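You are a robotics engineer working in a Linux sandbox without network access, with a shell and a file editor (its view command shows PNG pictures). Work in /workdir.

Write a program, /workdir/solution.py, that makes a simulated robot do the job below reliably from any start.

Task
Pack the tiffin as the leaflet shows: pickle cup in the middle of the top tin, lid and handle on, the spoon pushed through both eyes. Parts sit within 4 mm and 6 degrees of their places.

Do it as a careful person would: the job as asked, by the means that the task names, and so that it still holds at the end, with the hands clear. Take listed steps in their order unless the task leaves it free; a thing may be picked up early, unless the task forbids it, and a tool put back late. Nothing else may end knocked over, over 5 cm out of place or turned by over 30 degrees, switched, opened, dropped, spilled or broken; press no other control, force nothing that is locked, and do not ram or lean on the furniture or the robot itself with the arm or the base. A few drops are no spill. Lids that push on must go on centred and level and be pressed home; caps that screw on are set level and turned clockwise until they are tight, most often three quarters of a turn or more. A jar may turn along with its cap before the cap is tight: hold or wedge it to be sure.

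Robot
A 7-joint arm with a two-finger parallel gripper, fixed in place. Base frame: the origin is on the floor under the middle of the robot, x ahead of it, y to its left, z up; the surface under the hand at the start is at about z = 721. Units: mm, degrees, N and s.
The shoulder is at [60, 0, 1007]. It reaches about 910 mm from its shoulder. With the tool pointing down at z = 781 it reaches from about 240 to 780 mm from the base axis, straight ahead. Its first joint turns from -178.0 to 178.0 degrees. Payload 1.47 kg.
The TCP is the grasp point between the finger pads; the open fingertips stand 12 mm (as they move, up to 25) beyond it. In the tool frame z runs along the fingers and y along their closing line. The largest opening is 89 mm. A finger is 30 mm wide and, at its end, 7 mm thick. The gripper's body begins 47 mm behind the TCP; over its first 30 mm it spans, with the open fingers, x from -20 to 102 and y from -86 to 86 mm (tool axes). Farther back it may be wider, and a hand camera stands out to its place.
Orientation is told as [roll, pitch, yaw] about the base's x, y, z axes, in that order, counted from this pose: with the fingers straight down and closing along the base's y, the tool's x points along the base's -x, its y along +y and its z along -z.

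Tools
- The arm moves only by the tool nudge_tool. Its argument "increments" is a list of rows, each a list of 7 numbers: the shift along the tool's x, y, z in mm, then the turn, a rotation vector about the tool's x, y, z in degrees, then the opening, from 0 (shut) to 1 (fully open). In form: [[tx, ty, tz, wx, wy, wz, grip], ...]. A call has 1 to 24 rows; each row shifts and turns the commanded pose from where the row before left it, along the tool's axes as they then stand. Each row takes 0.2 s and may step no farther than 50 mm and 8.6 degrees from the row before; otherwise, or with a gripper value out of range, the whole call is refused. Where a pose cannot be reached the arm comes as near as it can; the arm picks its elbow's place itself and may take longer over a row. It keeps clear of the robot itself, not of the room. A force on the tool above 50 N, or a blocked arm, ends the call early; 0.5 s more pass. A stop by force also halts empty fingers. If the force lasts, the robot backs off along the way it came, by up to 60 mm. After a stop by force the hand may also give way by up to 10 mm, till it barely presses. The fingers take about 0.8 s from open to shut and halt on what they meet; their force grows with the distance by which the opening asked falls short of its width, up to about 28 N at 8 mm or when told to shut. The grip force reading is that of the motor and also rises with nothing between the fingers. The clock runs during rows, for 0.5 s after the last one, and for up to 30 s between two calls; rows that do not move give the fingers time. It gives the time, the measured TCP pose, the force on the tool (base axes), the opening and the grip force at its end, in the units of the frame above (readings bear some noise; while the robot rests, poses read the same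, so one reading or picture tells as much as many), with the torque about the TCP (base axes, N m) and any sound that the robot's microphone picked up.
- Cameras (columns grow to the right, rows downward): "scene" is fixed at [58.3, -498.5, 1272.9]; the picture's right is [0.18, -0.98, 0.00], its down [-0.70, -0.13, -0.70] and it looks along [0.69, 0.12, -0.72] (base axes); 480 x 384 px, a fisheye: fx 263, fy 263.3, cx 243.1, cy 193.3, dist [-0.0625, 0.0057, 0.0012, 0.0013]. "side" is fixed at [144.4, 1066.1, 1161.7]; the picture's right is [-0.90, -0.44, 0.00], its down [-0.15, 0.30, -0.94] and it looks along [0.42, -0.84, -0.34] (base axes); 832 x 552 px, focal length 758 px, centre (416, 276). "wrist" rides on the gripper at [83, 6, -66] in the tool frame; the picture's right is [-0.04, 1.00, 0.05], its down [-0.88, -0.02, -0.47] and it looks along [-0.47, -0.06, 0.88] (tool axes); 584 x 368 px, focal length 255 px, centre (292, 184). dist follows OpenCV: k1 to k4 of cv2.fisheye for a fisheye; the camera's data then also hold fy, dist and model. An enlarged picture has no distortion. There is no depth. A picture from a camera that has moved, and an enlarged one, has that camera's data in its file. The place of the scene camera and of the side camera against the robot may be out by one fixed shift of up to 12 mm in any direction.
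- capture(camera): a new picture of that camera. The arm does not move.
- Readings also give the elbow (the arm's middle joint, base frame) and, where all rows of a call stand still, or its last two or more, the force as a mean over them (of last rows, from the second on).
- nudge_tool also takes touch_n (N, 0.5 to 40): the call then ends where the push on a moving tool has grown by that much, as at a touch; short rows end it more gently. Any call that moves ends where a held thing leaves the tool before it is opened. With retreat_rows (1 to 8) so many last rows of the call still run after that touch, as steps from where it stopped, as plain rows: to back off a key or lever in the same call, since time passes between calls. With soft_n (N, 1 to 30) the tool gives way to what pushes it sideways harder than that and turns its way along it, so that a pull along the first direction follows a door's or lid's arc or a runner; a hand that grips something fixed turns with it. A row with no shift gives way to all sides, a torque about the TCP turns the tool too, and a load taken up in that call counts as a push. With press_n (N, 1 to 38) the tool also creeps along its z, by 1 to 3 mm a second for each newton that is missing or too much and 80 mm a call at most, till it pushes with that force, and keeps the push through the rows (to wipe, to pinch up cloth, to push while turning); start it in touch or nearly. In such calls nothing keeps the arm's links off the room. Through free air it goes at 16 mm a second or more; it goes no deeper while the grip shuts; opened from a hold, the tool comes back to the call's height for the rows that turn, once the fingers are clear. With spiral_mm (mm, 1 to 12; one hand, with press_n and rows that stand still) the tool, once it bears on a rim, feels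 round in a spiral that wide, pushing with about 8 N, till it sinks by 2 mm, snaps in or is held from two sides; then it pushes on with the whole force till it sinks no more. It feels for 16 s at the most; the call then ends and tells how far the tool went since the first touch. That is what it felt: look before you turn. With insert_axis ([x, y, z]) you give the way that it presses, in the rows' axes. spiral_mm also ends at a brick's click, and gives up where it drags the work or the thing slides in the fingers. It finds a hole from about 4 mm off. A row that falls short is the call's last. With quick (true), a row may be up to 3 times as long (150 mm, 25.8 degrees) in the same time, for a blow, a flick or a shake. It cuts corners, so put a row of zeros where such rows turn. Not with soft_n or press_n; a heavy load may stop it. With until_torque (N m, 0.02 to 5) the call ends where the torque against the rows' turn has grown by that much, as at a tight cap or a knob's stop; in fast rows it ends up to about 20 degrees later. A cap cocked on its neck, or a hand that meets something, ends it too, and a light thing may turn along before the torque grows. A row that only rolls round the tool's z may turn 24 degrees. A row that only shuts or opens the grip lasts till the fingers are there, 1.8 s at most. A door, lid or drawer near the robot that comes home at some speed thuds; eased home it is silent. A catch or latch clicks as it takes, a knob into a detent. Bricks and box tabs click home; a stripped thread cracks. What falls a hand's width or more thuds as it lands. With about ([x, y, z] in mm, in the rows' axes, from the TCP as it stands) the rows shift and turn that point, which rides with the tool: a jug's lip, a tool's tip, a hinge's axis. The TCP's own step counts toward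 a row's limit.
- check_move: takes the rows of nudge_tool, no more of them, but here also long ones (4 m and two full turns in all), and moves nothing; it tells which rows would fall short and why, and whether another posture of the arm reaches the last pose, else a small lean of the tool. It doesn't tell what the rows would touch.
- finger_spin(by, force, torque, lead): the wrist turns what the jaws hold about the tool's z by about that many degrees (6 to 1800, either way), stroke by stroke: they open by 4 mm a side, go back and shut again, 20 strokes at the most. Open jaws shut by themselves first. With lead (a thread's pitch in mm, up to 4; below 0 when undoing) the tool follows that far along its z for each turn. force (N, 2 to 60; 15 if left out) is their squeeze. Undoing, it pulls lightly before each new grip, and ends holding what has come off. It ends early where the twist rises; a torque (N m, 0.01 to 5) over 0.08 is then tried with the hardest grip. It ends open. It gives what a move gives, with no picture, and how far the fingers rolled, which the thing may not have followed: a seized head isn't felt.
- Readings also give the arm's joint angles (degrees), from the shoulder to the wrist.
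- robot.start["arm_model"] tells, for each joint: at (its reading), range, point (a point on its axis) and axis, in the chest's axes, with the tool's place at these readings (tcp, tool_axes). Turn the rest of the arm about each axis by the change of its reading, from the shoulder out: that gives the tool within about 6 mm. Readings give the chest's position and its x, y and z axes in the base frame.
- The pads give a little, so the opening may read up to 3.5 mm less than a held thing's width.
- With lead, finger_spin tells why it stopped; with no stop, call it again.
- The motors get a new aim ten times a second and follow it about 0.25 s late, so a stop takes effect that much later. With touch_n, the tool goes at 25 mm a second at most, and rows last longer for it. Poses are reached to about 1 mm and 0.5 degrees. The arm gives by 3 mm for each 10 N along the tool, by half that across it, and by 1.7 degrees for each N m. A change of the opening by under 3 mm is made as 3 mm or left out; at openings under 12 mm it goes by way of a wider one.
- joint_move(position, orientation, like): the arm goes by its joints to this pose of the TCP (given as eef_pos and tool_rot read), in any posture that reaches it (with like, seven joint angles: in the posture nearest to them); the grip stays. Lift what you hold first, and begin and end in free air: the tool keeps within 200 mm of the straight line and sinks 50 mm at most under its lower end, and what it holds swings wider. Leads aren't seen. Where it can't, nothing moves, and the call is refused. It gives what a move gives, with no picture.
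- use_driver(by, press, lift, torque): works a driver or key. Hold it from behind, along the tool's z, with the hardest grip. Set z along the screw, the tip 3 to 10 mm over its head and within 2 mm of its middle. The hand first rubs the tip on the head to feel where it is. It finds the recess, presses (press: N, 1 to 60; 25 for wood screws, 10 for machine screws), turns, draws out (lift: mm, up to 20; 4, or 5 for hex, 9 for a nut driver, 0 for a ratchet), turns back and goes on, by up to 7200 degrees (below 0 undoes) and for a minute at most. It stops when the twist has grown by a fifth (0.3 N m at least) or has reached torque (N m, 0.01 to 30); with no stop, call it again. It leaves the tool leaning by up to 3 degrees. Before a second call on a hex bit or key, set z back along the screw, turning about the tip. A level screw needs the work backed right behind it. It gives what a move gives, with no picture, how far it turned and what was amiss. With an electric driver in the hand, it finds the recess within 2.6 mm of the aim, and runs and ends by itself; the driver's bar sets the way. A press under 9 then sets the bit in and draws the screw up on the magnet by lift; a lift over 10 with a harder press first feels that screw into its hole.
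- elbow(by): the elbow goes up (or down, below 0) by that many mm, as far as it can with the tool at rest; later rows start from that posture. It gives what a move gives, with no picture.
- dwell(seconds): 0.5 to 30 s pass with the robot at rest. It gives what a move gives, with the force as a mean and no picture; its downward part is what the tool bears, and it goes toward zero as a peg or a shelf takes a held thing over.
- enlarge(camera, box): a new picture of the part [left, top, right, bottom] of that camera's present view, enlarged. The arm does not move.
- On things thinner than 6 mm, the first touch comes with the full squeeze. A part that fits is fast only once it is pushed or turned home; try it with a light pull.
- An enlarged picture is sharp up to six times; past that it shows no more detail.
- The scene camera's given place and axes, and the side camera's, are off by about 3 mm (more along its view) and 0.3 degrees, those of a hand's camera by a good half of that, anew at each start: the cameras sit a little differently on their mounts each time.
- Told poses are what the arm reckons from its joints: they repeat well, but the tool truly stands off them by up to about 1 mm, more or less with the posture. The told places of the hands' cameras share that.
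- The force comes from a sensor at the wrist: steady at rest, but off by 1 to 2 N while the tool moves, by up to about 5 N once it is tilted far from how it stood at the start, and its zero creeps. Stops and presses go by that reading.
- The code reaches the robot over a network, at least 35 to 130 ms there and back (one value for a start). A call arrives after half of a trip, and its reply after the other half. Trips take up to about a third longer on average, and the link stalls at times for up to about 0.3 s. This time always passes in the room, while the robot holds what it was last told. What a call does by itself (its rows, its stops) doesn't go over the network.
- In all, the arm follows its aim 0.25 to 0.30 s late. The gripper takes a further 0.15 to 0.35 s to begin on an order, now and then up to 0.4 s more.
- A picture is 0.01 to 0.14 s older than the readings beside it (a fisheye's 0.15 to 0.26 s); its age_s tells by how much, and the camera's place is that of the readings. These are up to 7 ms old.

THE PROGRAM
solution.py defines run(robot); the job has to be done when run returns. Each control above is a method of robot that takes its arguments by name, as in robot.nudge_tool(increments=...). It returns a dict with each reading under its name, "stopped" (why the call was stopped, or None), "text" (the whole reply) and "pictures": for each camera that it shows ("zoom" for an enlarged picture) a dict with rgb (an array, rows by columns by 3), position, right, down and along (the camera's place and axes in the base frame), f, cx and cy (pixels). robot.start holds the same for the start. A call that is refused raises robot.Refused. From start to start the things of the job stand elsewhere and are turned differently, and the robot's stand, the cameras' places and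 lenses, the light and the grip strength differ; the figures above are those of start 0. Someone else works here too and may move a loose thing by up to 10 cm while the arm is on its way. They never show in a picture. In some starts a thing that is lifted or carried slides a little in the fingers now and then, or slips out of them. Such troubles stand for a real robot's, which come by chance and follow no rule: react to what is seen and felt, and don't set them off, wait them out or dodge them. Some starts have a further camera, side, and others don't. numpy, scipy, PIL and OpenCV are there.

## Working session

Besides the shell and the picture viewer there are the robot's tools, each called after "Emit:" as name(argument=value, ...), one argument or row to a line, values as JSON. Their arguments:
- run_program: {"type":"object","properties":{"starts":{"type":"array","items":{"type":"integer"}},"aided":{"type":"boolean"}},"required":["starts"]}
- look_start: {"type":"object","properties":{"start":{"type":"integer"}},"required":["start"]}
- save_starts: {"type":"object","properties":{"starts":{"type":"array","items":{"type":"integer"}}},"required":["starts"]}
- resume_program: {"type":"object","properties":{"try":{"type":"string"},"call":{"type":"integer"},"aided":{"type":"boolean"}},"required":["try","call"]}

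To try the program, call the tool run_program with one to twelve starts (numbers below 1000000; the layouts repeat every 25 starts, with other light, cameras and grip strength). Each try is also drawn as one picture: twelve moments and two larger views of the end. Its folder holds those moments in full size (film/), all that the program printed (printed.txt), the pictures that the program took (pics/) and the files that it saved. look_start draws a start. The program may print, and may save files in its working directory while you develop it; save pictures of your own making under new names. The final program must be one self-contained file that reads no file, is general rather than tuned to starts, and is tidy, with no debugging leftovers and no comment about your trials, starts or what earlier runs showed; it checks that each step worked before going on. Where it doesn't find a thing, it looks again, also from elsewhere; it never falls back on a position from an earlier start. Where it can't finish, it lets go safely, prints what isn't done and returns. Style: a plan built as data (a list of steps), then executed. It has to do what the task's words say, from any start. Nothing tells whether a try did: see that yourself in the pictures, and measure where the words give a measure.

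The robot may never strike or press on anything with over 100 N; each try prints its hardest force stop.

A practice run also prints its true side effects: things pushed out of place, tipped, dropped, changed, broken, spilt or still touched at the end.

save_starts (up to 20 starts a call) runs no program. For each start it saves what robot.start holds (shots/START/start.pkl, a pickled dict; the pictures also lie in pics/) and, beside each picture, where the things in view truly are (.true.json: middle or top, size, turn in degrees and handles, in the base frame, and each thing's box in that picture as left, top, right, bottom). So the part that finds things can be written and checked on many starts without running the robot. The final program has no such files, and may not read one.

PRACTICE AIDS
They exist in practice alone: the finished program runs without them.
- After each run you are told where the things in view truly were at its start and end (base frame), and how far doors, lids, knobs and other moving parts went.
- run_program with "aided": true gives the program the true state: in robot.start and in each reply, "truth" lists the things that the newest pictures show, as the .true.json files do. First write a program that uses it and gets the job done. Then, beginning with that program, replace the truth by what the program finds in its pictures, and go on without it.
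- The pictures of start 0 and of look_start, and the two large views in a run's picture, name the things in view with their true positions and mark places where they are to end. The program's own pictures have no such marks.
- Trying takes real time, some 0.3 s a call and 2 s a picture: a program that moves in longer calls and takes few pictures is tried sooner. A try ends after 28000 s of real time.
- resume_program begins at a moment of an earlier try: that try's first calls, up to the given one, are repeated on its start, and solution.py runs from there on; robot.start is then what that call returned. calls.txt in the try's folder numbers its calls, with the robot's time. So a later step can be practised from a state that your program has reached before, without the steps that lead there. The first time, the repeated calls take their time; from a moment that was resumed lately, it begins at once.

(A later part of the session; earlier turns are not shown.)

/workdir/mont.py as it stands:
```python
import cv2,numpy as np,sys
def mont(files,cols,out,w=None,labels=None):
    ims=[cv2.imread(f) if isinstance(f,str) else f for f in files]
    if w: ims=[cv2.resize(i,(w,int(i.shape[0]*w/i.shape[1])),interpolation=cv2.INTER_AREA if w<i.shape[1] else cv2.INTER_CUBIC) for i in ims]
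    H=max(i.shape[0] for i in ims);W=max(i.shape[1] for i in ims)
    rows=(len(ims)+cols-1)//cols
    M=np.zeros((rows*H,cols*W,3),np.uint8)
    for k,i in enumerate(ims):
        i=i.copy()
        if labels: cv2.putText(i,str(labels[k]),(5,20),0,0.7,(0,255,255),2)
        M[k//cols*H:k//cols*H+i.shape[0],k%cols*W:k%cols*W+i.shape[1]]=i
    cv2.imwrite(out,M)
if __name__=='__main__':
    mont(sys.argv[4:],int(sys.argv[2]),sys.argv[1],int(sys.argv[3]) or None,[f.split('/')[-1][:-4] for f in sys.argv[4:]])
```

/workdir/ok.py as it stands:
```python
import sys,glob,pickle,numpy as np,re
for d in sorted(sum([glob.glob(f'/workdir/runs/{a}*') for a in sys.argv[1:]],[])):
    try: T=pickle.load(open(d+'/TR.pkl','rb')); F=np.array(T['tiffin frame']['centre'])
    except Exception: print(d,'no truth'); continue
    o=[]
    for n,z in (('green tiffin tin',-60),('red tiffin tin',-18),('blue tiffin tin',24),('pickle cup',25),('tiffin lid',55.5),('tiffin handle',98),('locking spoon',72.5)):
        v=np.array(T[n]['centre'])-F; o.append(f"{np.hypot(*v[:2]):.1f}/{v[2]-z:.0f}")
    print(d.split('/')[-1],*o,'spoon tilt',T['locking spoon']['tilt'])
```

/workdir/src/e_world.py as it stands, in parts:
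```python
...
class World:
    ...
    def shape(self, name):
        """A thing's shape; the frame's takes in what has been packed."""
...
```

Emit:
run_program(
  starts=[308,309,310,311,313,314,324,325],
  aided=true,
)

```text
start 308: the program ran to its end; ended at 1414 s after 1129 calls; force stops 0; side effects: none; picture: runs/059_start308/film.png
truly, at the start (base frame, mm): tiffin frame middle [635.0, 313.0, 813.0], turned -178.0 degrees; green tiffin tin middle [656.0, 129.0, 749.0], turned -155.0 degrees; red tiffin tin middle [438.0, 523.0, 749.0], turned -97.0 degrees; blue tiffin tin middle [583.0, 476.0, 749.0], turned 2.0 degrees; pickle cup middle [547.0, 380.0, 738.0], turned 17.0 degrees; tiffin lid middle [404.0, 167.0, 739.0], turned 118.0 degrees; tiffin handle middle [537.0, 163.0, 754.0], turned 62.0 degrees; locking spoon middle [374.0, 332.0, 743.0], turned -110.0 degrees; spoon rest middle [371.0, 322.0, 734.0], turned -80.0 degrees
truly, at the end (base frame, mm): 
pickle cup into the middle of the blue tin, attempt 1: stopped in row 5: the held thing left the tool; the commanded pose is now the measured one
spoon off its rest, attempt 1: the fingers do not get down beside the spoon
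spoon off its rest, attempt 2: stopped in row 11: the held thing left the tool; the commanded pose is now the measured one
spoon off its rest, attempt 3: stopped in row 6: the held thing left the tool; the commanded pose is now the measured one
The tiffin is packed.

start 309: the program ran to its end; ended at 1297 s after 976 calls; force stops 0; side effects: none; picture: runs/059_start309/film.png
truly, at the start (base frame, mm): tiffin frame middle [487.0, 51.0, 816.0], turned -129.0 degrees; green tiffin tin middle [705.0, 277.0, 752.0], turned 148.0 degrees; red tiffin tin middle [717.0, 54.0, 752.0], turned -85.0 degrees; blue tiffin tin middle [334.0, 45.0, 752.0], turned 71.0 degrees; pickle cup middle [361.0, 334.0, 741.0], turned 90.0 degrees; tiffin lid middle [338.0, 220.0, 741.0], turned 7.0 degrees; tiffin handle middle [529.0, 162.0, 757.0], turned 180.0 degrees; locking spoon middle [508.0, 267.0, 734.0], turned -165.0 degrees; spoon rest middle [504.0, 260.0, 737.0], turned -128.0 degrees; leaflet middle [545.0, -144.0, 860.0], turned -178.0 degrees
truly, at the end (base frame, mm): tiffin frame middle [487.0, 51.0, 816.0], turned -129.0 degrees; green tiffin tin middle [488.0, 51.0, 756.0], turned 177.0 degrees; red tiffin tin middle [489.0, 52.0, 798.0], turned -49.0 degrees; blue tiffin tin middle [489.0, 51.0, 840.0], turned -28.0 degrees; pickle cup middle [488.0, 51.0, 841.0], turned 67.0 degrees; tiffin lid middle [489.0, 51.0, 871.0], turned -3.0 degrees; tiffin handle middle [488.0, 51.0, 914.0], turned -130.0 degrees; locking spoon middle [499.0, 67.0, 889.0], turned 52.0 degrees; spoon rest middle [504.0, 260.0, 737.0], turned -128.0 degrees; stirring spoon middle [810.0, 285.0, 794.0], turned -168.0 degrees; stirring spoon middle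 [853.0, 295.0, 794.0], turned -168.0 degrees; leaflet middle [545.0, -144.0, 860.0], turned -178.0 degrees; green pot lid middle [832.0, 139.0, 741.0], turned -61.0 degrees; carrier handle middle [905.0, 307.0, 805.0], turned -78.0 degrees; spoon block middle [860.0, 297.0, 746.0], turned -168.0 degrees; white pot lid middle [838.0, 43.0, 741.0], turned -50.0 degrees
red tin onto the green one, attempt 1: stopped in row 13: the held thing left the tool; the commanded pose is now the measured one
pickle cup into the middle of the blue tin, attempt 1: the cup has slid in the fingers
spoon off its rest, attempt 1: the fingers do not get down beside the spoon
The tiffin is packed.

start 310: the program ran to its end; ended at 1158 s after 881 calls; force stops 0; side effects: none; picture: runs/059_start310/film.png
truly, at the start (base frame, mm): tiffin frame middle [671.0, -2.0, 812.0], turned -145.0 degrees; green tiffin tin middle [767.0, 169.0, 748.0], turned -164.0 degrees; red tiffin tin middle [660.0, 269.0, 748.0], turned -59.0 degrees; blue tiffin tin middle [548.0, -157.0, 748.0], turned 158.0 degrees; pickle cup middle [583.0, 119.0, 737.0], turned 62.0 degrees; tiffin lid middle [480.0, -35.0, 737.0], turned -9.0 degrees; tiffin handle middle [389.0, 141.0, 753.0], turned 46.0 degrees; locking spoon middle [495.0, 154.0, 742.0], turned -139.0 degrees; spoon rest middle [485.0, 163.0, 733.0], turned 73.0 degrees; stirring spoon middle [705.0, 392.0, 790.0], turned -122.0 degrees; stirring spoon middle [729.0, 429.0, 790.0], turned -122.0 degrees; carrier handle middle [757.0, 475.0, 801.0], turned -32.0 degrees; spoon block middle [733.0, 436.0, 742.0], turned -122.0 degrees
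truly, at the end (base frame, mm): tiffin frame middle [671.0, -2.0, 812.0], turned -145.0 degrees; green tiffin tin middle [672.0, -3.0, 752.0], turned -97.0 degrees; red tiffin tin middle [671.0, -2.0, 794.0], turned -52.0 degrees; blue tiffin tin middle [671.0, -2.0, 836.0], turned -177.0 degrees; pickle cup middle [671.0, -1.0, 837.0], turned 68.0 degrees; tiffin lid middle [671.0, -2.0, 867.0], turned 27.0 degrees; tiffin handle middle [671.0, -2.0, 910.0], turned 36.0 degrees; locking spoon middle [655.0, -15.0, 885.0], turned -145.0 degrees; leaflet middle [824.0, -140.0, 857.0], turned -133.0 degrees; spoon rest middle [485.0, 163.0, 733.0], turned 73.0 degrees
spoon off its rest, attempt 1: the fingers do not get down beside the spoon
The tiffin is packed.

start 311: the program ran to its end; ended at 474 s after 376 calls; force stops 0; side effects: none; picture: runs/059_start311/film.png
truly, at the start (base frame, mm): tiffin frame middle [595.0, 9.0, 819.0], turned -23.0 degrees; green tiffin tin middle [485.0, -113.0, 755.0], turned -23.0 degrees; red tiffin tin middle [683.0, 97.0, 755.0], turned -142.0 degrees; blue tiffin tin middle [617.0, 266.0, 755.0], turned 136.0 degrees; pickle cup middle [844.0, 140.0, 744.0], turned -134.0 degrees; tiffin lid middle [359.0, -10.0, 745.0], turned 67.0 degrees; tiffin handle middle [539.0, 108.0, 760.0], turned -138.0 degrees; locking spoon middle [472.0, 200.0, 746.0], turned -123.0 degrees; spoon rest middle [473.0, 178.0, 740.0], turned -100.0 degrees; stirring spoon middle [665.0, 391.0, 797.0], turned -131.0 degrees; stirring spoon middle [694.0, 424.0, 797.0], turned -131.0 degrees; spoon block middle [698.0, 430.0, 749.0], turned -131.0 degrees; carrier handle middle [729.0, 465.0, 808.0], turned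 -41.0 degrees; green pot lid middle [784.0, 287.0, 745.0], turned -89.0 degrees
truly, at the end (base frame, mm): tiffin frame middle [595.0, 9.0, 819.0], turned -23.0 degrees; green tiffin tin middle [596.0, 10.0, 759.0], turned -15.0 degrees; red tiffin tin middle [596.0, 10.0, 801.0], turned -165.0 degrees; blue tiffin tin middle [596.0, 9.0, 843.0], turned 95.0 degrees; pickle cup middle [940.0, 124.0, 744.0], turned -137.0 degrees; tiffin lid middle [359.0, -10.0, 745.0], turned 67.0 degrees; tiffin handle middle [539.0, 108.0, 760.0], turned -138.0 degrees; locking spoon middle [472.0, 200.0, 746.0], turned -123.0 degrees; stirring spoon middle [665.0, 391.0, 797.0], turned -131.0 degrees; stirring spoon middle [694.0, 424.0, 797.0], turned -131.0 degrees; green pot lid middle [784.0, 287.0, 745.0], turned -89.0 degrees; carrier handle middle [729.0, 465.0, 808.0], turned -41.0 degrees; white pot lid middle [851.0, 227.0, 745.0], turned -100.0 degrees; green fennel pot middle [845.0, 353.0, 766.0], turned -60.0 degrees; white sugar pot middle [903.0, 300.0, 766.0], turned -22.0 degrees; spacer sleeve middle [785.0, 403.0, 748.0], turned -8.0 degrees
pickle cup into the middle of the blue tin, attempt 1: it is out of the arm's reach
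pickle cup into the middle of the blue tin, attempt 2: it is out of the arm's reach
pickle cup into the middle of the blue tin, attempt 3: it is out of the arm's reach
pickle cup into the middle of the blue tin, attempt 4: it is out of the arm's reach
pickle cup into the middle of the blue tin, attempt 5: it is out of the arm's reach
pickle cup into the middle of the blue tin, attempt 6: it is out of the arm's reach
pickle cup into the middle of the blue tin, attempt 7: it is out of the arm's reach
pickle cup into the middle of the blue tin, attempt 8: it is out of the arm's reach
pickle cup into the middle of the blue tin, attempt 9: it is out of the arm's reach
pickle cup into the middle of the blue tin, attempt 10: it is out of the arm's reach
pickle cup into the middle of the blue tin, attempt 11: it is out of the arm's reach
pickle cup into the middle of the blue tin, attempt 12: it is out of the arm's reach
Not done: pickle cup into the middle of the blue tin; lid on, pressed home; handle over both posts; spoon off its rest; spoon through both eyes; spoon pushed home

start 313: the program ran to its end; ended at 1198 s after 900 calls; force stops 0; side effects: none; picture: runs/059_start313/film.png
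truly, at the start (base frame, mm): tiffin frame middle [614.0, 394.0, 809.0], turned -90.0 degrees; green tiffin tin middle [599.0, 599.0, 745.0], turned 120.0 degrees; red tiffin tin middle [601.0, 236.0, 745.0], turned 28.0 degrees; blue tiffin tin middle [457.0, 608.0, 745.0], turned -106.0 degrees; pickle cup middle [328.0, 456.0, 734.0], turned -97.0 degrees; tiffin lid middle [361.0, 216.0, 734.0], turned 15.0 degrees; tiffin handle middle [479.0, 436.0, 750.0], turned 90.0 degrees; locking spoon middle [397.0, 420.0, 735.0], turned -86.0 degrees; spoon rest middle [382.0, 403.0, 730.0], turned -131.0 degrees
truly, at the end (base frame, mm): tiffin frame middle [614.0, 394.0, 809.0], turned -91.0 degrees; green tiffin tin middle [615.0, 395.0, 749.0], turned 99.0 degrees; red tiffin tin middle [614.0, 395.0, 791.0], turned 7.0 degrees; blue tiffin tin middle [613.0, 395.0, 833.0], turned -177.0 degrees; pickle cup middle [614.0, 394.0, 834.0], turned -68.0 degrees; tiffin lid middle [613.0, 395.0, 864.0], turned 45.0 degrees; tiffin handle middle [614.0, 395.0, 907.0], turned 89.0 degrees; locking spoon middle [614.0, 374.0, 882.0], turned -92.0 degrees; leaflet middle [828.0, 448.0, 854.0], turned -100.0 degrees; spoon rest middle [382.0, 404.0, 730.0], turned -131.0 degrees
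The tiffin is packed.

start 314: the program ran to its end; ended at 1447 s after 1063 calls; force stops 0; side effects: none; picture: runs/059_start314/film.png
truly, at the start (base frame, mm): tiffin frame middle [538.0, 312.0, 823.0], turned -98.0 degrees; green tiffin tin middle [554.0, 153.0, 759.0], turned 98.0 degrees; red tiffin tin middle [395.0, 463.0, 759.0], turned -168.0 degrees; blue tiffin tin middle [583.0, 505.0, 759.0], turned 98.0 degrees; pickle cup middle [466.0, 384.0, 748.0], turned 40.0 degrees; tiffin lid middle [373.0, 139.0, 748.0], turned -21.0 degrees; tiffin handle middle [383.0, 269.0, 764.0], turned -72.0 degrees; locking spoon middle [288.0, 368.0, 740.0], turned -98.0 degrees; spoon rest middle [290.0, 361.0, 744.0], turned -66.0 degrees; stirring spoon middle [338.0, 633.0, 801.0], turned -72.0 degrees; stirring spoon middle [324.0, 675.0, 801.0], turned -72.0 degrees; carrier handle middle [306.0, 726.0, 811.0], turned 18.0 degrees; spoon block middle [321.0, 682.0, 753.0], turned -72.0 degrees; green pot lid middle [473.0, 638.0, 748.0], turned 59.0 degrees
truly, at the end (base frame, mm): tiffin frame middle [538.0, 312.0, 823.0], turned -98.0 degrees; green tiffin tin middle [539.0, 313.0, 763.0], turned 169.0 degrees; red tiffin tin middle [539.0, 313.0, 805.0], turned -156.0 degrees; blue tiffin tin middle [539.0, 314.0, 847.0], turned -180.0 degrees; pickle cup middle [538.0, 313.0, 848.0], turned 12.0 degrees; tiffin lid middle [539.0, 314.0, 878.0], turned 12.0 degrees; tiffin handle middle [538.0, 313.0, 921.0], turned -98.0 degrees; locking spoon middle [535.0, 293.0, 895.0], turned -98.0 degrees; leaflet middle [781.0, 383.0, 867.0], turned -85.0 degrees; spoon rest middle [290.0, 361.0, 744.0], turned -66.0 degrees
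spoon off its rest, attempt 1: the fingers do not get down beside the spoon
spoon through both eyes, attempt 1: stopped in row 3: the held thing left the tool; the commanded pose is now the measured one
The tiffin is packed.

start 324: the program ran to its end; ended at 1256 s after 961 calls; force stops 0; side effects: none; picture: runs/059_start324/film.png
truly, at the start (base frame, mm): tiffin frame middle [619.0, 409.0, 806.0], turned 21.0 degrees; green tiffin tin middle [575.0, 583.0, 742.0], turned 60.0 degrees; red tiffin tin middle [606.0, 253.0, 742.0], turned 48.0 degrees; blue tiffin tin middle [378.0, 573.0, 742.0], turned 178.0 degrees; pickle cup middle [525.0, 344.0, 731.0], turned -84.0 degrees; tiffin lid middle [424.0, 201.0, 732.0], turned -148.0 degrees; tiffin handle middle [430.0, 403.0, 747.0], turned -68.0 degrees; locking spoon middle [369.0, 384.0, 736.0], turned -88.0 degrees; spoon rest middle [351.0, 370.0, 727.0], turned 122.0 degrees
truly, at the end (base frame, mm): 
spoon off its rest, attempt 1: the fingers do not get down beside the spoon
The tiffin is packed.

start 325: the program ran to its end; ended at 1076 s after 850 calls; force stops 0; side effects: none; picture: runs/059_start325/film.png
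truly, at the start (base frame, mm): tiffin frame middle [535.0, 332.0, 809.0], turned -90.0 degrees; green tiffin tin middle [496.0, 540.0, 745.0], turned -20.0 degrees; red tiffin tin middle [602.0, 172.0, 745.0], turned -21.0 degrees; blue tiffin tin middle [647.0, 468.0, 745.0], turned -45.0 degrees; pickle cup middle [684.0, 337.0, 734.0], turned 84.0 degrees; tiffin lid middle [383.0, 184.0, 735.0], turned 161.0 degrees; tiffin handle middle [431.0, 429.0, 750.0], turned -94.0 degrees; locking spoon middle [369.0, 407.0, 739.0], turned -92.0 degrees; spoon rest middle [369.0, 395.0, 730.0], turned -92.0 degrees
truly, at the end (base frame, mm): tiffin frame middle [535.0, 332.0, 809.0], turned -90.0 degrees; green tiffin tin middle [536.0, 333.0, 749.0], turned -1.0 degrees; red tiffin tin middle [536.0, 333.0, 791.0], turned 60.0 degrees; blue tiffin tin middle [535.0, 333.0, 833.0], turned -76.0 degrees; pickle cup middle [535.0, 333.0, 834.0], turned 15.0 degrees; tiffin lid middle [535.0, 333.0, 865.0], turned -158.0 degrees; tiffin handle middle [535.0, 333.0, 907.0], turned -90.0 degrees; locking spoon middle [535.0, 312.0, 882.0], turned -90.0 degrees; spoon rest middle [369.0, 395.0, 730.0], turned -92.0 degrees; leaflet middle [829.0, 365.0, 854.0], turned -98.0 degrees
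The tiffin is packed.
```

```bash
cd /workdir && python3 ok.py 059; ./sm 059 "[0-9]{2} [0-9]+s. +UNWIND" 4; grep -h "found blue" runs/059*/log.txt | sed 's/.*err \[//; s/\].*//' | awk '{print $3}' | tr '\n' ' '
```

```text
059_start308 1.0/0 1.0/0 0.0/0 0.0/0 0.0/0 0.0/0 260.7/-142 spoon tilt 0
059_start309 1.0/0 2.2/0 2.0/0 1.0/0 2.0/-0 1.0/0 20.0/0 spoon tilt 0
059_start310 1.4/0 0.0/0 0.0/0 1.0/0 0.0/-0 0.0/0 20.6/0 spoon tilt 0
059_start311 1.4/0 1.4/0 1.0/0 363.7/-100 236.8/-130 113.7/-157 227.2/-146 spoon tilt 9
059_start313 1.4/0 1.0/0 1.4/0 0.0/0 1.4/-0 1.0/0 20.0/0 spoon tilt 0
059_start314 1.4/0 1.4/0 2.2/0 1.0/0 2.2/-0 1.0/0 19.2/-0 spoon tilt 0
059_start324 1.4/0 1.4/0 1.4/0 2.2/0 1.4/0 1.0/0 251.2/-142 spoon tilt 0
059_start325 1.4/0 1.4/0 1.0/0 1.0/0 1.0/0 1.0/0 20.0/0 spoon tilt 0
== 059_start308 contacts 19 cpu 63.7 MB 346
[206 257s] SLID red tin 0.88 [ -2.03 3.31 -11.14 1.99 0.85 0.02] err [ 2.2 -1.7 2.6] -0.0 tilt 2 f13.jpg
[364 442s] SOUGHT blue tin [635.25 454.74 725.71] 0.0 err [1.2 0.7 0.7] -0.0 tilt 0
[483 596s] SOUGHT cup [522.67 372.92 725.11] 0.0 err [ 0.7 -0.1 0.1] 0.0 tilt 0
[510 640s] SLID cup 0.86 [-0.14 -0.18 -8.86 0.33 0.95 0.05] err [0. 0.4 0.5] -0.0 tilt 0 f46.jpg
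== 059_start309 contacts 9 cpu 57.06 MB 342
[121 136s] SOUGHT green tin [666.05 220.59 727.74] 0.0 err [ 0. -0.4 -0.3] -0.0 tilt 0
[235 292s] SOUGHT red tin [653.11 58.43 727.35] 0.0 err [ 0.1 -0.6 -0.7] 0.0 tilt 0
[394 512s] UNWIND [56.9, -4.7, -54.7, 123.2, -2.1, 56.9, -37.6]
[421 555s] SLID cup 0.86 [ 1.35 -0.03 -13.47 -0.15 -0.54 -0.02] err [ 0.7 -1. -0.3] 0.0 tilt 0 f33.jpg
== 059_start310 contacts 8 cpu 52.54 MB 346
== 059_start311 contacts 3 cpu 48.34 MB 347
[342 427s] pick cup cost 66.72 (0, 0, 20) [ 10.59 791.96 762.31 40.59 -23.42 -27.34] 622.39
[364 452s] SOUGHT cup [941.11 125.56 731.7 ] 0.0 err [1.1 1.6 0.7] -0.0 tilt 0
== 059_start313 contacts 12 cpu 53.78 MB 343
[123 143s] SOUGHT green tin [579.44 518.05 720.85] 0.0 err [ 0.4 0.1 -0.1] 0.0 tilt 0
== 059_start314 contacts 10 cpu 65.33 MB 341
[539 703s] SOUGHT handle [356.3 203.52 734.92] 0.0 err [ 0.3 -0.5 -0.1] -0.2 tilt 0
[826 1095s] HANGS spoon 0.59 [-65.6 4.78 -72.9 2.02 -47.62 -3.26] err [ 0.3 -0.3 0.6] -0.3 tilt 48 f58.jpg
== 059_start324 contacts 9 cpu 53.9 MB 338
[121 137s] SOUGHT green tin [620.04 644.1 718.61] 0.0 err [0. 1.1 0.6] -0.0 tilt 0
== 059_start325 contacts 8 cpu 50.44 MB 341
0.8 -0.5 -0.7 0.8 0.1 -0.1 0.6 -0.1 
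```

```bash
cd /workdir && grep -H "SOUGHT" runs/*start211/log.txt runs/*start236/log.txt runs/*start11/log.txt runs/*start111/log.txt runs/*start136/log.txt 2>/dev/null | sed 's/  */ /g' | cut -c6-100 | head; ls runs/059_start311/film | tail -3; python3 mont.py /tmp/m.png 2 1100 $(ls runs/059_start311/film/* | tail -2) $(ls runs/059_start308/film/* | tail -1) $(ls runs/059_start324/film/* | tail -1); python3 -c "
import cv2; i=cv2.imread('/tmp/m.png'); cv2.imwrite('/tmp/m.png',cv2.resize(i,None,fx=1300/i.shape[1],fy=1300/i.shape[1],interpolation=cv2.INTER_AREA))"
```

```text
036_start211/log.txt:[363 441s] SOUGHT cup [926.15 110.8 730.98] err [-0.9 -0.2 -0. ] -0.0 tilt
049_start236/log.txt:[283 378s] SOUGHT blue tin [639.32 179.23 730.13] 0.0 err [ 0.3 -0.8 -0.9]
049_start236/log.txt:[305 404s] SOUGHT blue tin [639.37 179.75 731.39] 0.0 err [ 0.4 -0.2 0.4] 
025_start11/log.txt:[498 643s] SOUGHT lid [397.29 24.34 732.02] err [ 1.3 -0.7 0.5] 0.0 tilt 0
09_333s.png
10_391s.png
11_474s.png
```

View /tmp/m.png

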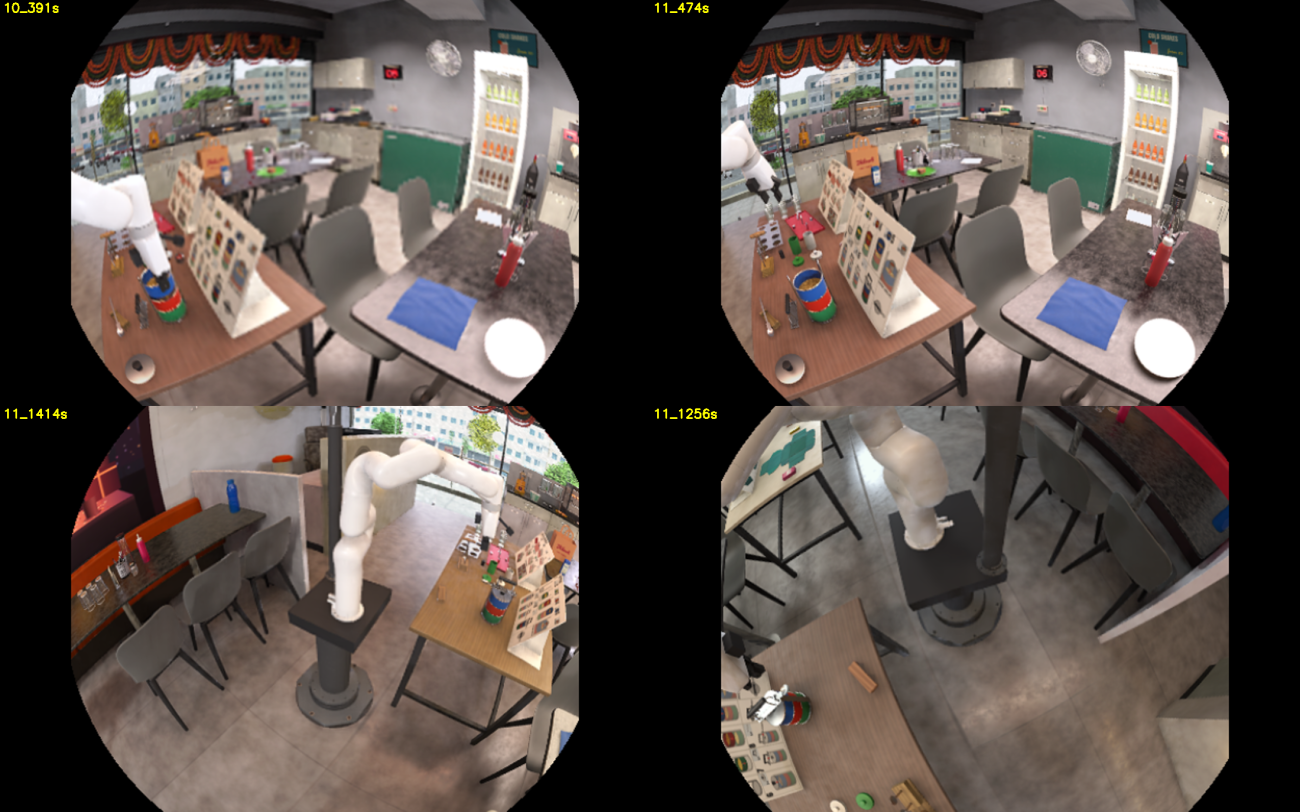

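```bash
cd /workdir && for s in 308 324; do grep "confirm spoon" runs/059_start$s/log.txt | tail -1 | sed 's/  */ /g; s/err.*//'; done; python3 dev/final.py | grep -v -E "stereo cost|arg .* step"; cp solution.py dev/final_v2.py
```

```text
[1127 1411s] confirm spoon 0.97 [ 0.58 0.4 0.06 -0.16 0.25 -0.41] 
[959 1253s] confirm spoon 0.89 [ 0.45 0.04 0.24 -0.22 -0.01 -0.41] 
1806 lines
```

Emit:
run_program(
  starts=[412,413,414,415,416,417,418,419,420,421],
)

```text
start 412: the program ran to its end; ended at 1389 s after 1071 calls; force stops 0; side effects: none; picture: runs/060_start412/film.png
truly, at the start (base frame, mm): tiffin frame middle [448.0, 530.0, 804.0], turned -103.0 degrees; green tiffin tin middle [495.0, 729.0, 740.0], turned 6.0 degrees; red tiffin tin middle [300.0, 685.0, 740.0], turned -98.0 degrees; blue tiffin tin middle [498.0, 370.0, 740.0], turned 75.0 degrees; pickle cup middle [354.0, 491.0, 729.0], turned 170.0 degrees; tiffin lid middle [347.0, 339.0, 729.0], turned -32.0 degrees; tiffin handle middle [384.0, 614.0, 745.0], turned 12.0 degrees; locking spoon middle [200.0, 506.0, 730.0], turned -85.0 degrees; spoon rest middle [214.0, 496.0, 725.0], turned -50.0 degrees
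truly, at the end (base frame, mm): tiffin frame middle [448.0, 530.0, 804.0], turned -103.0 degrees; green tiffin tin middle [449.0, 531.0, 744.0], turned -26.0 degrees; red tiffin tin middle [449.0, 530.0, 786.0], turned -153.0 degrees; blue tiffin tin middle [449.0, 531.0, 828.0], turned 143.0 degrees; pickle cup middle [449.0, 531.0, 829.0], turned 77.0 degrees; tiffin lid middle [449.0, 531.0, 859.0], turned -25.0 degrees; tiffin handle middle [449.0, 530.0, 902.0], turned 77.0 degrees; locking spoon middle [443.0, 510.0, 877.0], turned -102.0 degrees; spoon rest middle [214.0, 496.0, 725.0], turned -50.0 degrees; leaflet middle [696.0, 583.0, 849.0], turned -94.0 degrees
green tin into the frame, attempt 1: stopped in row 4: the held thing left the tool; the commanded pose is now the measured one
red tin onto the green one, attempt 1: the red tin has slid in the fingers
red tin onto the green one, attempt 2: the red tin has slid in the fingers
The tiffin is packed.

start 413: the program ran to its end; ended at 1160 s after 906 calls; force stops 0; side effects: none; picture: runs/060_start413/film.png
truly, at the start (base frame, mm): tiffin frame middle [614.0, 394.0, 809.0], turned -90.0 degrees; green tiffin tin middle [599.0, 599.0, 745.0], turned 120.0 degrees; red tiffin tin middle [601.0, 237.0, 745.0], turned 28.0 degrees; blue tiffin tin middle [457.0, 609.0, 745.0], turned -106.0 degrees; pickle cup middle [328.0, 456.0, 734.0], turned -97.0 degrees; tiffin lid middle [361.0, 217.0, 734.0], turned 15.0 degrees; tiffin handle middle [479.0, 437.0, 750.0], turned 90.0 degrees; locking spoon middle [396.0, 420.0, 735.0], turned -86.0 degrees; spoon rest middle [382.0, 404.0, 730.0], turned -131.0 degrees
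truly, at the end (base frame, mm): tiffin frame middle [614.0, 394.0, 809.0], turned -90.0 degrees; green tiffin tin middle [615.0, 394.0, 749.0], turned 69.0 degrees; red tiffin tin middle [615.0, 394.0, 791.0], turned 6.0 degrees; blue tiffin tin middle [614.0, 394.0, 833.0], turned -176.0 degrees; pickle cup middle [615.0, 394.0, 834.0], turned -68.0 degrees; tiffin lid middle [615.0, 394.0, 864.0], turned 45.0 degrees; tiffin handle middle [614.0, 394.0, 907.0], turned -90.0 degrees; locking spoon middle [614.0, 374.0, 882.0], turned -91.0 degrees; leaflet middle [828.0, 449.0, 854.0], turned -100.0 degrees; spoon rest middle [382.0, 404.0, 730.0], turned -131.0 degrees
green tin into the frame, attempt 1: stopped in row 18: the held thing left the tool; the commanded pose is now the measured one
red tin onto the green one, attempt 1: the red tin has slid in the fingers
The tiffin is packed.

start 414: the program ran to its end; ended at 1236 s after 903 calls; force stops 0; side effects: none; picture: runs/060_start414/film.png
truly, at the start (base frame, mm): tiffin frame middle [538.0, 312.0, 823.0], turned -98.0 degrees; green tiffin tin middle [554.0, 153.0, 759.0], turned 98.0 degrees; red tiffin tin middle [395.0, 463.0, 759.0], turned -168.0 degrees; blue tiffin tin middle [584.0, 505.0, 759.0], turned 98.0 degrees; pickle cup middle [466.0, 384.0, 748.0], turned 40.0 degrees; tiffin lid middle [373.0, 139.0, 748.0], turned -21.0 degrees; tiffin handle middle [384.0, 269.0, 764.0], turned -72.0 degrees; locking spoon middle [289.0, 368.0, 740.0], turned -98.0 degrees
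truly, at the end (base frame, mm): tiffin frame middle [563.0, 386.0, 823.0], turned -99.0 degrees; green tiffin tin middle [563.0, 386.0, 763.0], turned 164.0 degrees; red tiffin tin middle [564.0, 386.0, 805.0], turned -156.0 degrees; blue tiffin tin middle [563.0, 386.0, 847.0], turned 90.0 degrees; pickle cup middle [564.0, 387.0, 848.0], turned -69.0 degrees; tiffin lid middle [563.0, 386.0, 878.0], turned 11.0 degrees; tiffin handle middle [563.0, 387.0, 921.0], turned -99.0 degrees; locking spoon middle [560.0, 366.0, 895.0], turned -99.0 degrees; leaflet middle [781.0, 382.0, 867.0], turned -85.0 degrees; spoon rest middle [289.0, 361.0, 744.0], turned -66.0 degrees
spoon off its rest, attempt 1: the fingers do not get down beside the spoon
The tiffin is packed.

start 415: the program ran to its end; ended at 1083 s after 849 calls; force stops 0; side effects: none; picture: runs/060_start415/film.png
truly, at the start (base frame, mm): tiffin frame middle [568.0, 373.0, 820.0], turned -85.0 degrees; green tiffin tin middle [614.0, 548.0, 756.0], turned -46.0 degrees; red tiffin tin middle [633.0, 210.0, 756.0], turned 30.0 degrees; blue tiffin tin middle [471.0, 615.0, 756.0], turned 134.0 degrees; pickle cup middle [326.0, 408.0, 745.0], turned -112.0 degrees; tiffin lid middle [370.0, 232.0, 745.0], turned -26.0 degrees; tiffin handle middle [450.0, 364.0, 761.0], turned -87.0 degrees; locking spoon middle [389.0, 415.0, 750.0], turned -89.0 degrees; spoon rest middle [391.0, 404.0, 741.0], turned -86.0 degrees
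truly, at the end (base frame, mm): tiffin frame middle [568.0, 373.0, 820.0], turned -85.0 degrees; green tiffin tin middle [568.0, 374.0, 760.0], turned -73.0 degrees; red tiffin tin middle [569.0, 374.0, 802.0], turned 125.0 degrees; blue tiffin tin middle [568.0, 373.0, 844.0], turned -131.0 degrees; pickle cup middle [568.0, 374.0, 845.0], turned -47.0 degrees; tiffin lid middle [569.0, 373.0, 875.0], turned 9.0 degrees; tiffin handle middle [567.0, 373.0, 918.0], turned 95.0 degrees; locking spoon middle [570.0, 353.0, 893.0], turned -86.0 degrees; leaflet middle [838.0, 382.0, 865.0], turned -82.0 degrees; spoon rest middle [391.0, 404.0, 741.0], turned -86.0 degrees
The tiffin is packed.

start 416: the program ran to its end; ended at 1150 s after 900 calls; force stops 0; side effects: none; picture: runs/060_start416/film.png
truly, at the start (base frame, mm): tiffin frame middle [454.0, 404.0, 807.0], turned -23.0 degrees; green tiffin tin middle [199.0, 452.0, 743.0], turned -70.0 degrees; red tiffin tin middle [336.0, 573.0, 743.0], turned 29.0 degrees; blue tiffin tin middle [562.0, 303.0, 743.0], turned -60.0 degrees; pickle cup middle [279.0, 638.0, 732.0], turned -19.0 degrees; tiffin lid middle [430.0, 174.0, 732.0], turned -29.0 degrees; tiffin handle middle [372.0, 363.0, 748.0], turned -52.0 degrees; locking spoon middle [293.0, 327.0, 737.0], turned -47.0 degrees; spoon rest middle [296.0, 324.0, 728.0], turned -47.0 degrees; stirring spoon middle [77.0, 543.0, 785.0], turned -34.0 degrees
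truly, at the end (base frame, mm): tiffin frame middle [454.0, 404.0, 807.0], turned -23.0 degrees; green tiffin tin middle [455.0, 404.0, 747.0], turned -152.0 degrees; red tiffin tin middle [454.0, 405.0, 789.0], turned -43.0 degrees; blue tiffin tin middle [454.0, 404.0, 831.0], turned -122.0 degrees; pickle cup middle [454.0, 405.0, 832.0], turned -111.0 degrees; tiffin lid middle [454.0, 404.0, 862.0], turned -62.0 degrees; tiffin handle middle [454.0, 404.0, 905.0], turned 156.0 degrees; locking spoon middle [436.0, 412.0, 880.0], turned 157.0 degrees; spoon rest middle [296.0, 324.0, 728.0], turned -47.0 degrees; stirring spoon middle [77.0, 543.0, 785.0], turned -34.0 degrees; stirring spoon middle [40.0, 568.0, 785.0], turned -34.0 degrees; green pot lid middle [180.0, 666.0, 732.0], turned -7.0 degrees; white pot lid middle [251.0, 710.0, 732.0], turned 51.0 degrees; leaflet middle [614.0, 641.0, 852.0], turned -46.0 degrees; carrier handle middle [-5.0, 597.0, 796.0], turned 56.0 degrees; spoon block middle [33.0, 571.0, 737.0], turned -34.0 degrees
spoon off its rest, attempt 1: stopped in row 21: the held thing left the tool; the commanded pose is now the measured one
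The tiffin is packed.

start 417: the program ran to its end; ended at 1187 s after 894 calls; force stops 0; side effects: none; picture: runs/060_start417/film.png
truly, at the start (base frame, mm): tiffin frame middle [645.0, 196.0, 805.0], turned -21.0 degrees; green tiffin tin middle [636.0, 22.0, 741.0], turned -18.0 degrees; red tiffin tin middle [653.0, 319.0, 741.0], turned 27.0 degrees; blue tiffin tin middle [465.0, 320.0, 741.0], turned 14.0 degrees; pickle cup middle [449.0, 451.0, 730.0], turned 11.0 degrees; tiffin lid middle [481.0, -50.0, 730.0], turned -61.0 degrees; tiffin handle middle [481.0, 113.0, 746.0], turned -94.0 degrees; locking spoon middle [389.0, 132.0, 723.0], turned -104.0 degrees; spoon rest middle [384.0, 130.0, 726.0], turned -64.0 degrees; stirring spoon middle [365.0, 465.0, 783.0], turned -92.0 degrees; stirring spoon middle [367.0, 509.0, 783.0], turned -92.0 degrees; carrier handle middle [368.0, 563.0, 794.0], turned -2.0 degrees; spoon block middle [366.0, 517.0, 735.0], turned -92.0 degrees; green pot lid middle [522.0, 491.0, 730.0], turned 63.0 degrees
truly, at the end (base frame, mm): tiffin frame middle [670.0, 141.0, 805.0], turned -23.0 degrees; green tiffin tin middle [671.0, 141.0, 745.0], turned -31.0 degrees; red tiffin tin middle [670.0, 141.0, 787.0], turned -15.0 degrees; blue tiffin tin middle [670.0, 141.0, 829.0], turned -28.0 degrees; pickle cup middle [671.0, 142.0, 830.0], turned -1.0 degrees; tiffin lid middle [670.0, 141.0, 860.0], turned -53.0 degrees; tiffin handle middle [670.0, 141.0, 903.0], turned 158.0 degrees; locking spoon middle [651.0, 149.0, 878.0], turned 157.0 degrees; spoon rest middle [384.0, 130.0, 726.0], turned -64.0 degrees; stirring spoon middle [365.0, 465.0, 783.0], turned -92.0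 degrees; leaflet middle [859.0, 210.0, 850.0], turned -88.0 degrees; green pot lid middle [522.0, 491.0, 730.0], turned 63.0 degrees; stirring spoon middle [367.0, 509.0, 783.0], turned -92.0 degrees; white pot lid middle [634.0, 506.0, 730.0], turned -47.0 degrees
pickle cup into the middle of the blue tin, attempt 1: the cup has slid in the fingers
The tiffin is packed.

start 418: the program ran to its end; ended at 1105 s after 868 calls; force stops 0; side effects: none; picture: runs/060_start418/film.png
truly, at the start (base frame, mm): tiffin frame middle [601.0, 397.0, 808.0], turned -5.0 degrees; green tiffin tin middle [360.0, 610.0, 744.0], turned 169.0 degrees; red tiffin tin middle [591.0, 257.0, 744.0], turned 49.0 degrees; blue tiffin tin middle [564.0, 596.0, 744.0], turned -147.0 degrees; pickle cup middle [336.0, 394.0, 733.0], turned -58.0 degrees; tiffin lid middle [397.0, 249.0, 733.0], turned 25.0 degrees; tiffin handle middle [460.0, 458.0, 749.0], turned -98.0 degrees; locking spoon middle [403.0, 443.0, 738.0], turned -84.0 degrees; spoon rest middle [392.0, 433.0, 729.0], turned -80.0 degrees
truly, at the end (base frame, mm): tiffin frame middle [601.0, 397.0, 808.0], turned -5.0 degrees; green tiffin tin middle [602.0, 397.0, 748.0], turned 115.0 degrees; red tiffin tin middle [602.0, 397.0, 790.0], turned 35.0 degrees; blue tiffin tin middle [601.0, 396.0, 832.0], turned -131.0 degrees; pickle cup middle [602.0, 397.0, 833.0], turned -83.0 degrees; tiffin lid middle [602.0, 396.0, 863.0], turned 1.0 degrees; tiffin handle middle [601.0, 397.0, 906.0], turned 175.0 degrees; locking spoon middle [581.0, 399.0, 881.0], turned 176.0 degrees; spoon rest middle [392.0, 433.0, 729.0], turned -80.0 degrees; stirring spoon middle [330.0, 740.0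, 786.0], turned -99.0 degrees; leaflet middle [837.0, 426.0, 853.0], turned -93.0 degrees
The tiffin is packed.

start 419: the program ran to its end; ended at 1227 s after 947 calls; force stops 1, the hardest at 60 N; side effects: none; picture: runs/060_start419/film.png
truly, at the start (base frame, mm): tiffin frame middle [585.0, 331.0, 816.0], turned 5.0 degrees; green tiffin tin middle [457.0, 506.0, 752.0], turned -49.0 degrees; red tiffin tin middle [573.0, 123.0, 752.0], turned -155.0 degrees; blue tiffin tin middle [633.0, 481.0, 752.0], turned -13.0 degrees; pickle cup middle [481.0, 243.0, 741.0], turned -66.0 degrees; tiffin lid middle [377.0, 146.0, 742.0], turned 101.0 degrees; tiffin handle middle [466.0, 360.0, 757.0], turned -146.0 degrees; locking spoon middle [328.0, 334.0, 735.0], turned -87.0 degrees; spoon rest middle [341.0, 323.0, 737.0], turned -38.0 degrees; stirring spoon middle [420.0, 651.0, 794.0], turned -77.0 degrees; stirring spoon middle [410.0, 694.0, 794.0], turned -77.0 degrees
truly, at the end (base frame, mm): tiffin frame middle [584.0, 331.0, 816.0], turned 4.0 degrees; green tiffin tin middle [585.0, 331.0, 756.0], turned -86.0 degrees; red tiffin tin middle [585.0, 332.0, 798.0], turned -146.0 degrees; blue tiffin tin middle [586.0, 333.0, 840.0], turned -99.0 degrees; pickle cup middle [585.0, 333.0, 841.0], turned 49.0 degrees; tiffin lid middle [586.0, 333.0, 872.0], turned 104.0 degrees; tiffin handle middle [584.0, 332.0, 914.0], turned -176.0 degrees; locking spoon middle [564.0, 330.0, 889.0], turned -175.0 degrees; spoon rest middle [341.0, 324.0, 737.0], turned -38.0 degrees; stirring spoon middle [420.0, 651.0, 794.0], turned -77.0 degrees; leaflet middle [809.0, 282.0, 861.0], turned -99.0 degrees; stirring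 spoon middle [410.0, 694.0, 794.0], turned -77.0 degrees
red tin onto the green one, attempt 1: stopped in row 4: the held thing left the tool; the commanded pose is now the measured one
spoon off its rest, attempt 1: stopped in row 2: the force on the tool passed its limit at 60 N (the readings are from after the stop); the commanded pose is now the measured one
The tiffin is packed.

start 420: the program ran to its end; ended at 1330 s after 998 calls; force stops 0; side effects: none; picture: runs/060_start420/film.png
truly, at the start (base frame, mm): tiffin frame middle [542.0, 365.0, 806.0], turned 128.0 degrees; green tiffin tin middle [546.0, 183.0, 742.0], turned -157.0 degrees; red tiffin tin middle [511.0, 552.0, 742.0], turned 50.0 degrees; blue tiffin tin middle [334.0, 548.0, 742.0], turned 0.0 degrees; pickle cup middle [262.0, 427.0, 731.0], turned -53.0 degrees; tiffin lid middle [334.0, 188.0, 731.0], turned 89.0 degrees; tiffin handle middle [403.0, 338.0, 747.0], turned -75.0 degrees; locking spoon middle [313.0, 373.0, 723.0], turned -89.0 degrees
truly, at the end (base frame, mm): tiffin frame middle [542.0, 365.0, 806.0], turned 128.0 degrees; green tiffin tin middle [542.0, 365.0, 746.0], turned 121.0 degrees; red tiffin tin middle [543.0, 365.0, 788.0], turned -72.0 degrees; blue tiffin tin middle [543.0, 365.0, 830.0], turned 48.0 degrees; pickle cup middle [543.0, 366.0, 831.0], turned 55.0 degrees; tiffin lid middle [543.0, 365.0, 861.0], turned 23.0 degrees; tiffin handle middle [542.0, 365.0, 904.0], turned 128.0 degrees; locking spoon middle [530.0, 381.0, 878.0], turned 128.0 degrees; stirring spoon middle [314.0, 696.0, 784.0], turned -64.0 degrees; spoon rest middle [316.0, 356.0, 727.0], turned -52.0 degrees; green pot lid middle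 [453.0, 692.0, 731.0], turned 37.0 degrees; stirring spoon middle [294.0, 736.0, 784.0], turned -64.0 degrees; white pot lid middle [539.0, 706.0, 731.0], turned -8.0 degrees; spacer sleeve middle [379.0, 736.0, 735.0], turned 25.0 degrees; leaflet middle [767.0, 354.0, 850.0], turned -90.0 degrees; carrier handle middle [270.0, 784.0, 794.0], turned 26.0 degrees
spoon off its rest, attempt 1: the fingers do not get down beside the spoon
spoon through both eyes, attempt 1: stopped in row 19: the held thing left the tool; the commanded pose is now the measured one
spoon through both eyes, attempt 2: stopped in row 20: the held thing left the tool; the commanded pose is now the measured one
The tiffin is packed.

start 421: the program ran to its end; ended at 1102 s after 852 calls; force stops 0; side effects: none; picture: runs/060_start421/film.png
truly, at the start (base frame, mm): tiffin frame middle [509.0, 307.0, 805.0], turned -94.0 degrees; green tiffin tin middle [379.0, 511.0, 741.0], turned -18.0 degrees; red tiffin tin middle [425.0, 125.0, 741.0], turned 8.0 degrees; blue tiffin tin middle [537.0, 436.0, 741.0], turned -7.0 degrees; pickle cup middle [511.0, 565.0, 730.0], turned -34.0 degrees; tiffin lid middle [311.0, 134.0, 730.0], turned 72.0 degrees; tiffin handle middle [410.0, 286.0, 746.0], turned -95.0 degrees; locking spoon middle [335.0, 317.0, 735.0], turned -101.0 degrees
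truly, at the end (base frame, mm): tiffin frame middle [534.0, 225.0, 805.0], turned -94.0 degrees; green tiffin tin middle [533.0, 225.0, 745.0], turned 10.0 degrees; red tiffin tin middle [534.0, 224.0, 787.0], turned 75.0 degrees; blue tiffin tin middle [534.0, 225.0, 829.0], turned 20.0 degrees; pickle cup middle [534.0, 226.0, 830.0], turned -8.0 degrees; tiffin lid middle [534.0, 225.0, 860.0], turned 135.0 degrees; tiffin handle middle [534.0, 225.0, 903.0], turned -95.0 degrees; locking spoon middle [533.0, 205.0, 878.0], turned -94.0 degrees; spoon rest middle [326.0, 305.0, 726.0], turned -86.0 degrees; leaflet middle [773.0, 359.0, 850.0], turned -91.0 degrees
The tiffin is packed.
```

```bash
cd /workdir && cmp solution.py dev/final_v2.py && echo same && wc -l solution.py && ls runs | tail -15 && ls runs/060_start419 && cat runs/060_start419/printed.txt | tail -30
```

```text
same
1805 solution.py
059_start311
059_start313
059_start314
059_start324
059_start325
060_start412
060_start413
060_start414
060_start415
060_start416
060_start417
060_start418
060_start419
060_start420
060_start421
calls.txt
film
film.png
pics
printed.txt
solution.py
red tin onto the green one, attempt 1: stopped in row 4: the held thing left the tool; the commanded pose is now the measured one
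spoon off its rest, attempt 1: stopped in row 2: the force on the tool passed its limit at 60 N (the readings are from after the stop); the commanded pose is now the measured one
The tiffin is packed.
```

```bash
cd /workdir && grep -n -i "force\|stop" runs/060_start419/calls.txt | cut -c1-260 | tail -30; wc -l runs/060_start419/calls.txt
```

```text
947 runs/060_start419/calls.txt
```

```bash
cd /workdir && head -5 runs/060_start419/calls.txt | cut -c1-300; ls runs/060_start419/pics | wc -l; ls runs/060_start419/pics | tail -80 | tr '\n' ' '; ls src; wc -l src/*.py
```

```text
1 0.1 s capture
2 1.5 s nudge_tool
3 2.7 s nudge_tool
4 5.6 s joint_move
5 7.2 s joint_move
574
817_zoom.json 817_zoom.png 819_zoom.json 819_zoom.png 820_zoom.json 820_zoom.png 822_zoom.json 822_zoom.png 823_zoom.json 823_zoom.png 829_zoom.json 829_zoom.png 830_zoom.json 830_zoom.png 845_zoom.json 845_zoom.png 846_zoom.json 846_zoom.png 849_zoom.json 849_zoom.png 850_zoom.json 850_zoom.png 922_zoom.json 922_zoom.png 923_zoom.json 923_zoom.png 924_zoom.json 924_zoom.png 926_zoom.json 926_zoom.png 927_zoom.json 927_zoom.png 928_zoom.json 928_zoom.png 931_zoom.json 931_zoom.png 932_zoom.json 932_zoom.png 934_zoom.json 934_zoom.png 935_zoom.json 935_zoom.png 939_zoom.json 939_zoom.png 940_zoom.json 940_zoom.png 941_zoom.json 941_zoom.png 943_zoom.json 943_zoom.png 944_zoom.json 944_zoom.png 945_zoom.json 945_zoom.png 948_zoom.json 948_zoom.png 949_zoom.json 949_zoom.png 951_zoom.json 951_zoom.png 952_zoom.json 952_zoom.png 987_zoom.json 987_zoom.png 988_zoom.json 988_zoom.png 989_zoom.json 989_zoom.png 991_zoom.json 991_zoom.png 992_zoom.json 992_zoom.png 993_zoom.json 993_zoom.png 996_zoom.json 996_zoom.png 997_zoom.json 997_zoom.png 999_zoom.json 999_zoom.png a_geo.py
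b_arm.py
c_shapes.py
d_vision.py
e_world.py
f_skills.py
g_spoon.py
h_plan.py
   89 src/a_geo.py
  187 src/b_arm.py
  188 src/c_shapes.py
  390 src/d_vision.py
  145 src/e_world.py
  564 src/f_skills.py
  226 src/g_spoon.py
   52 src/h_plan.py
 1841 total
```

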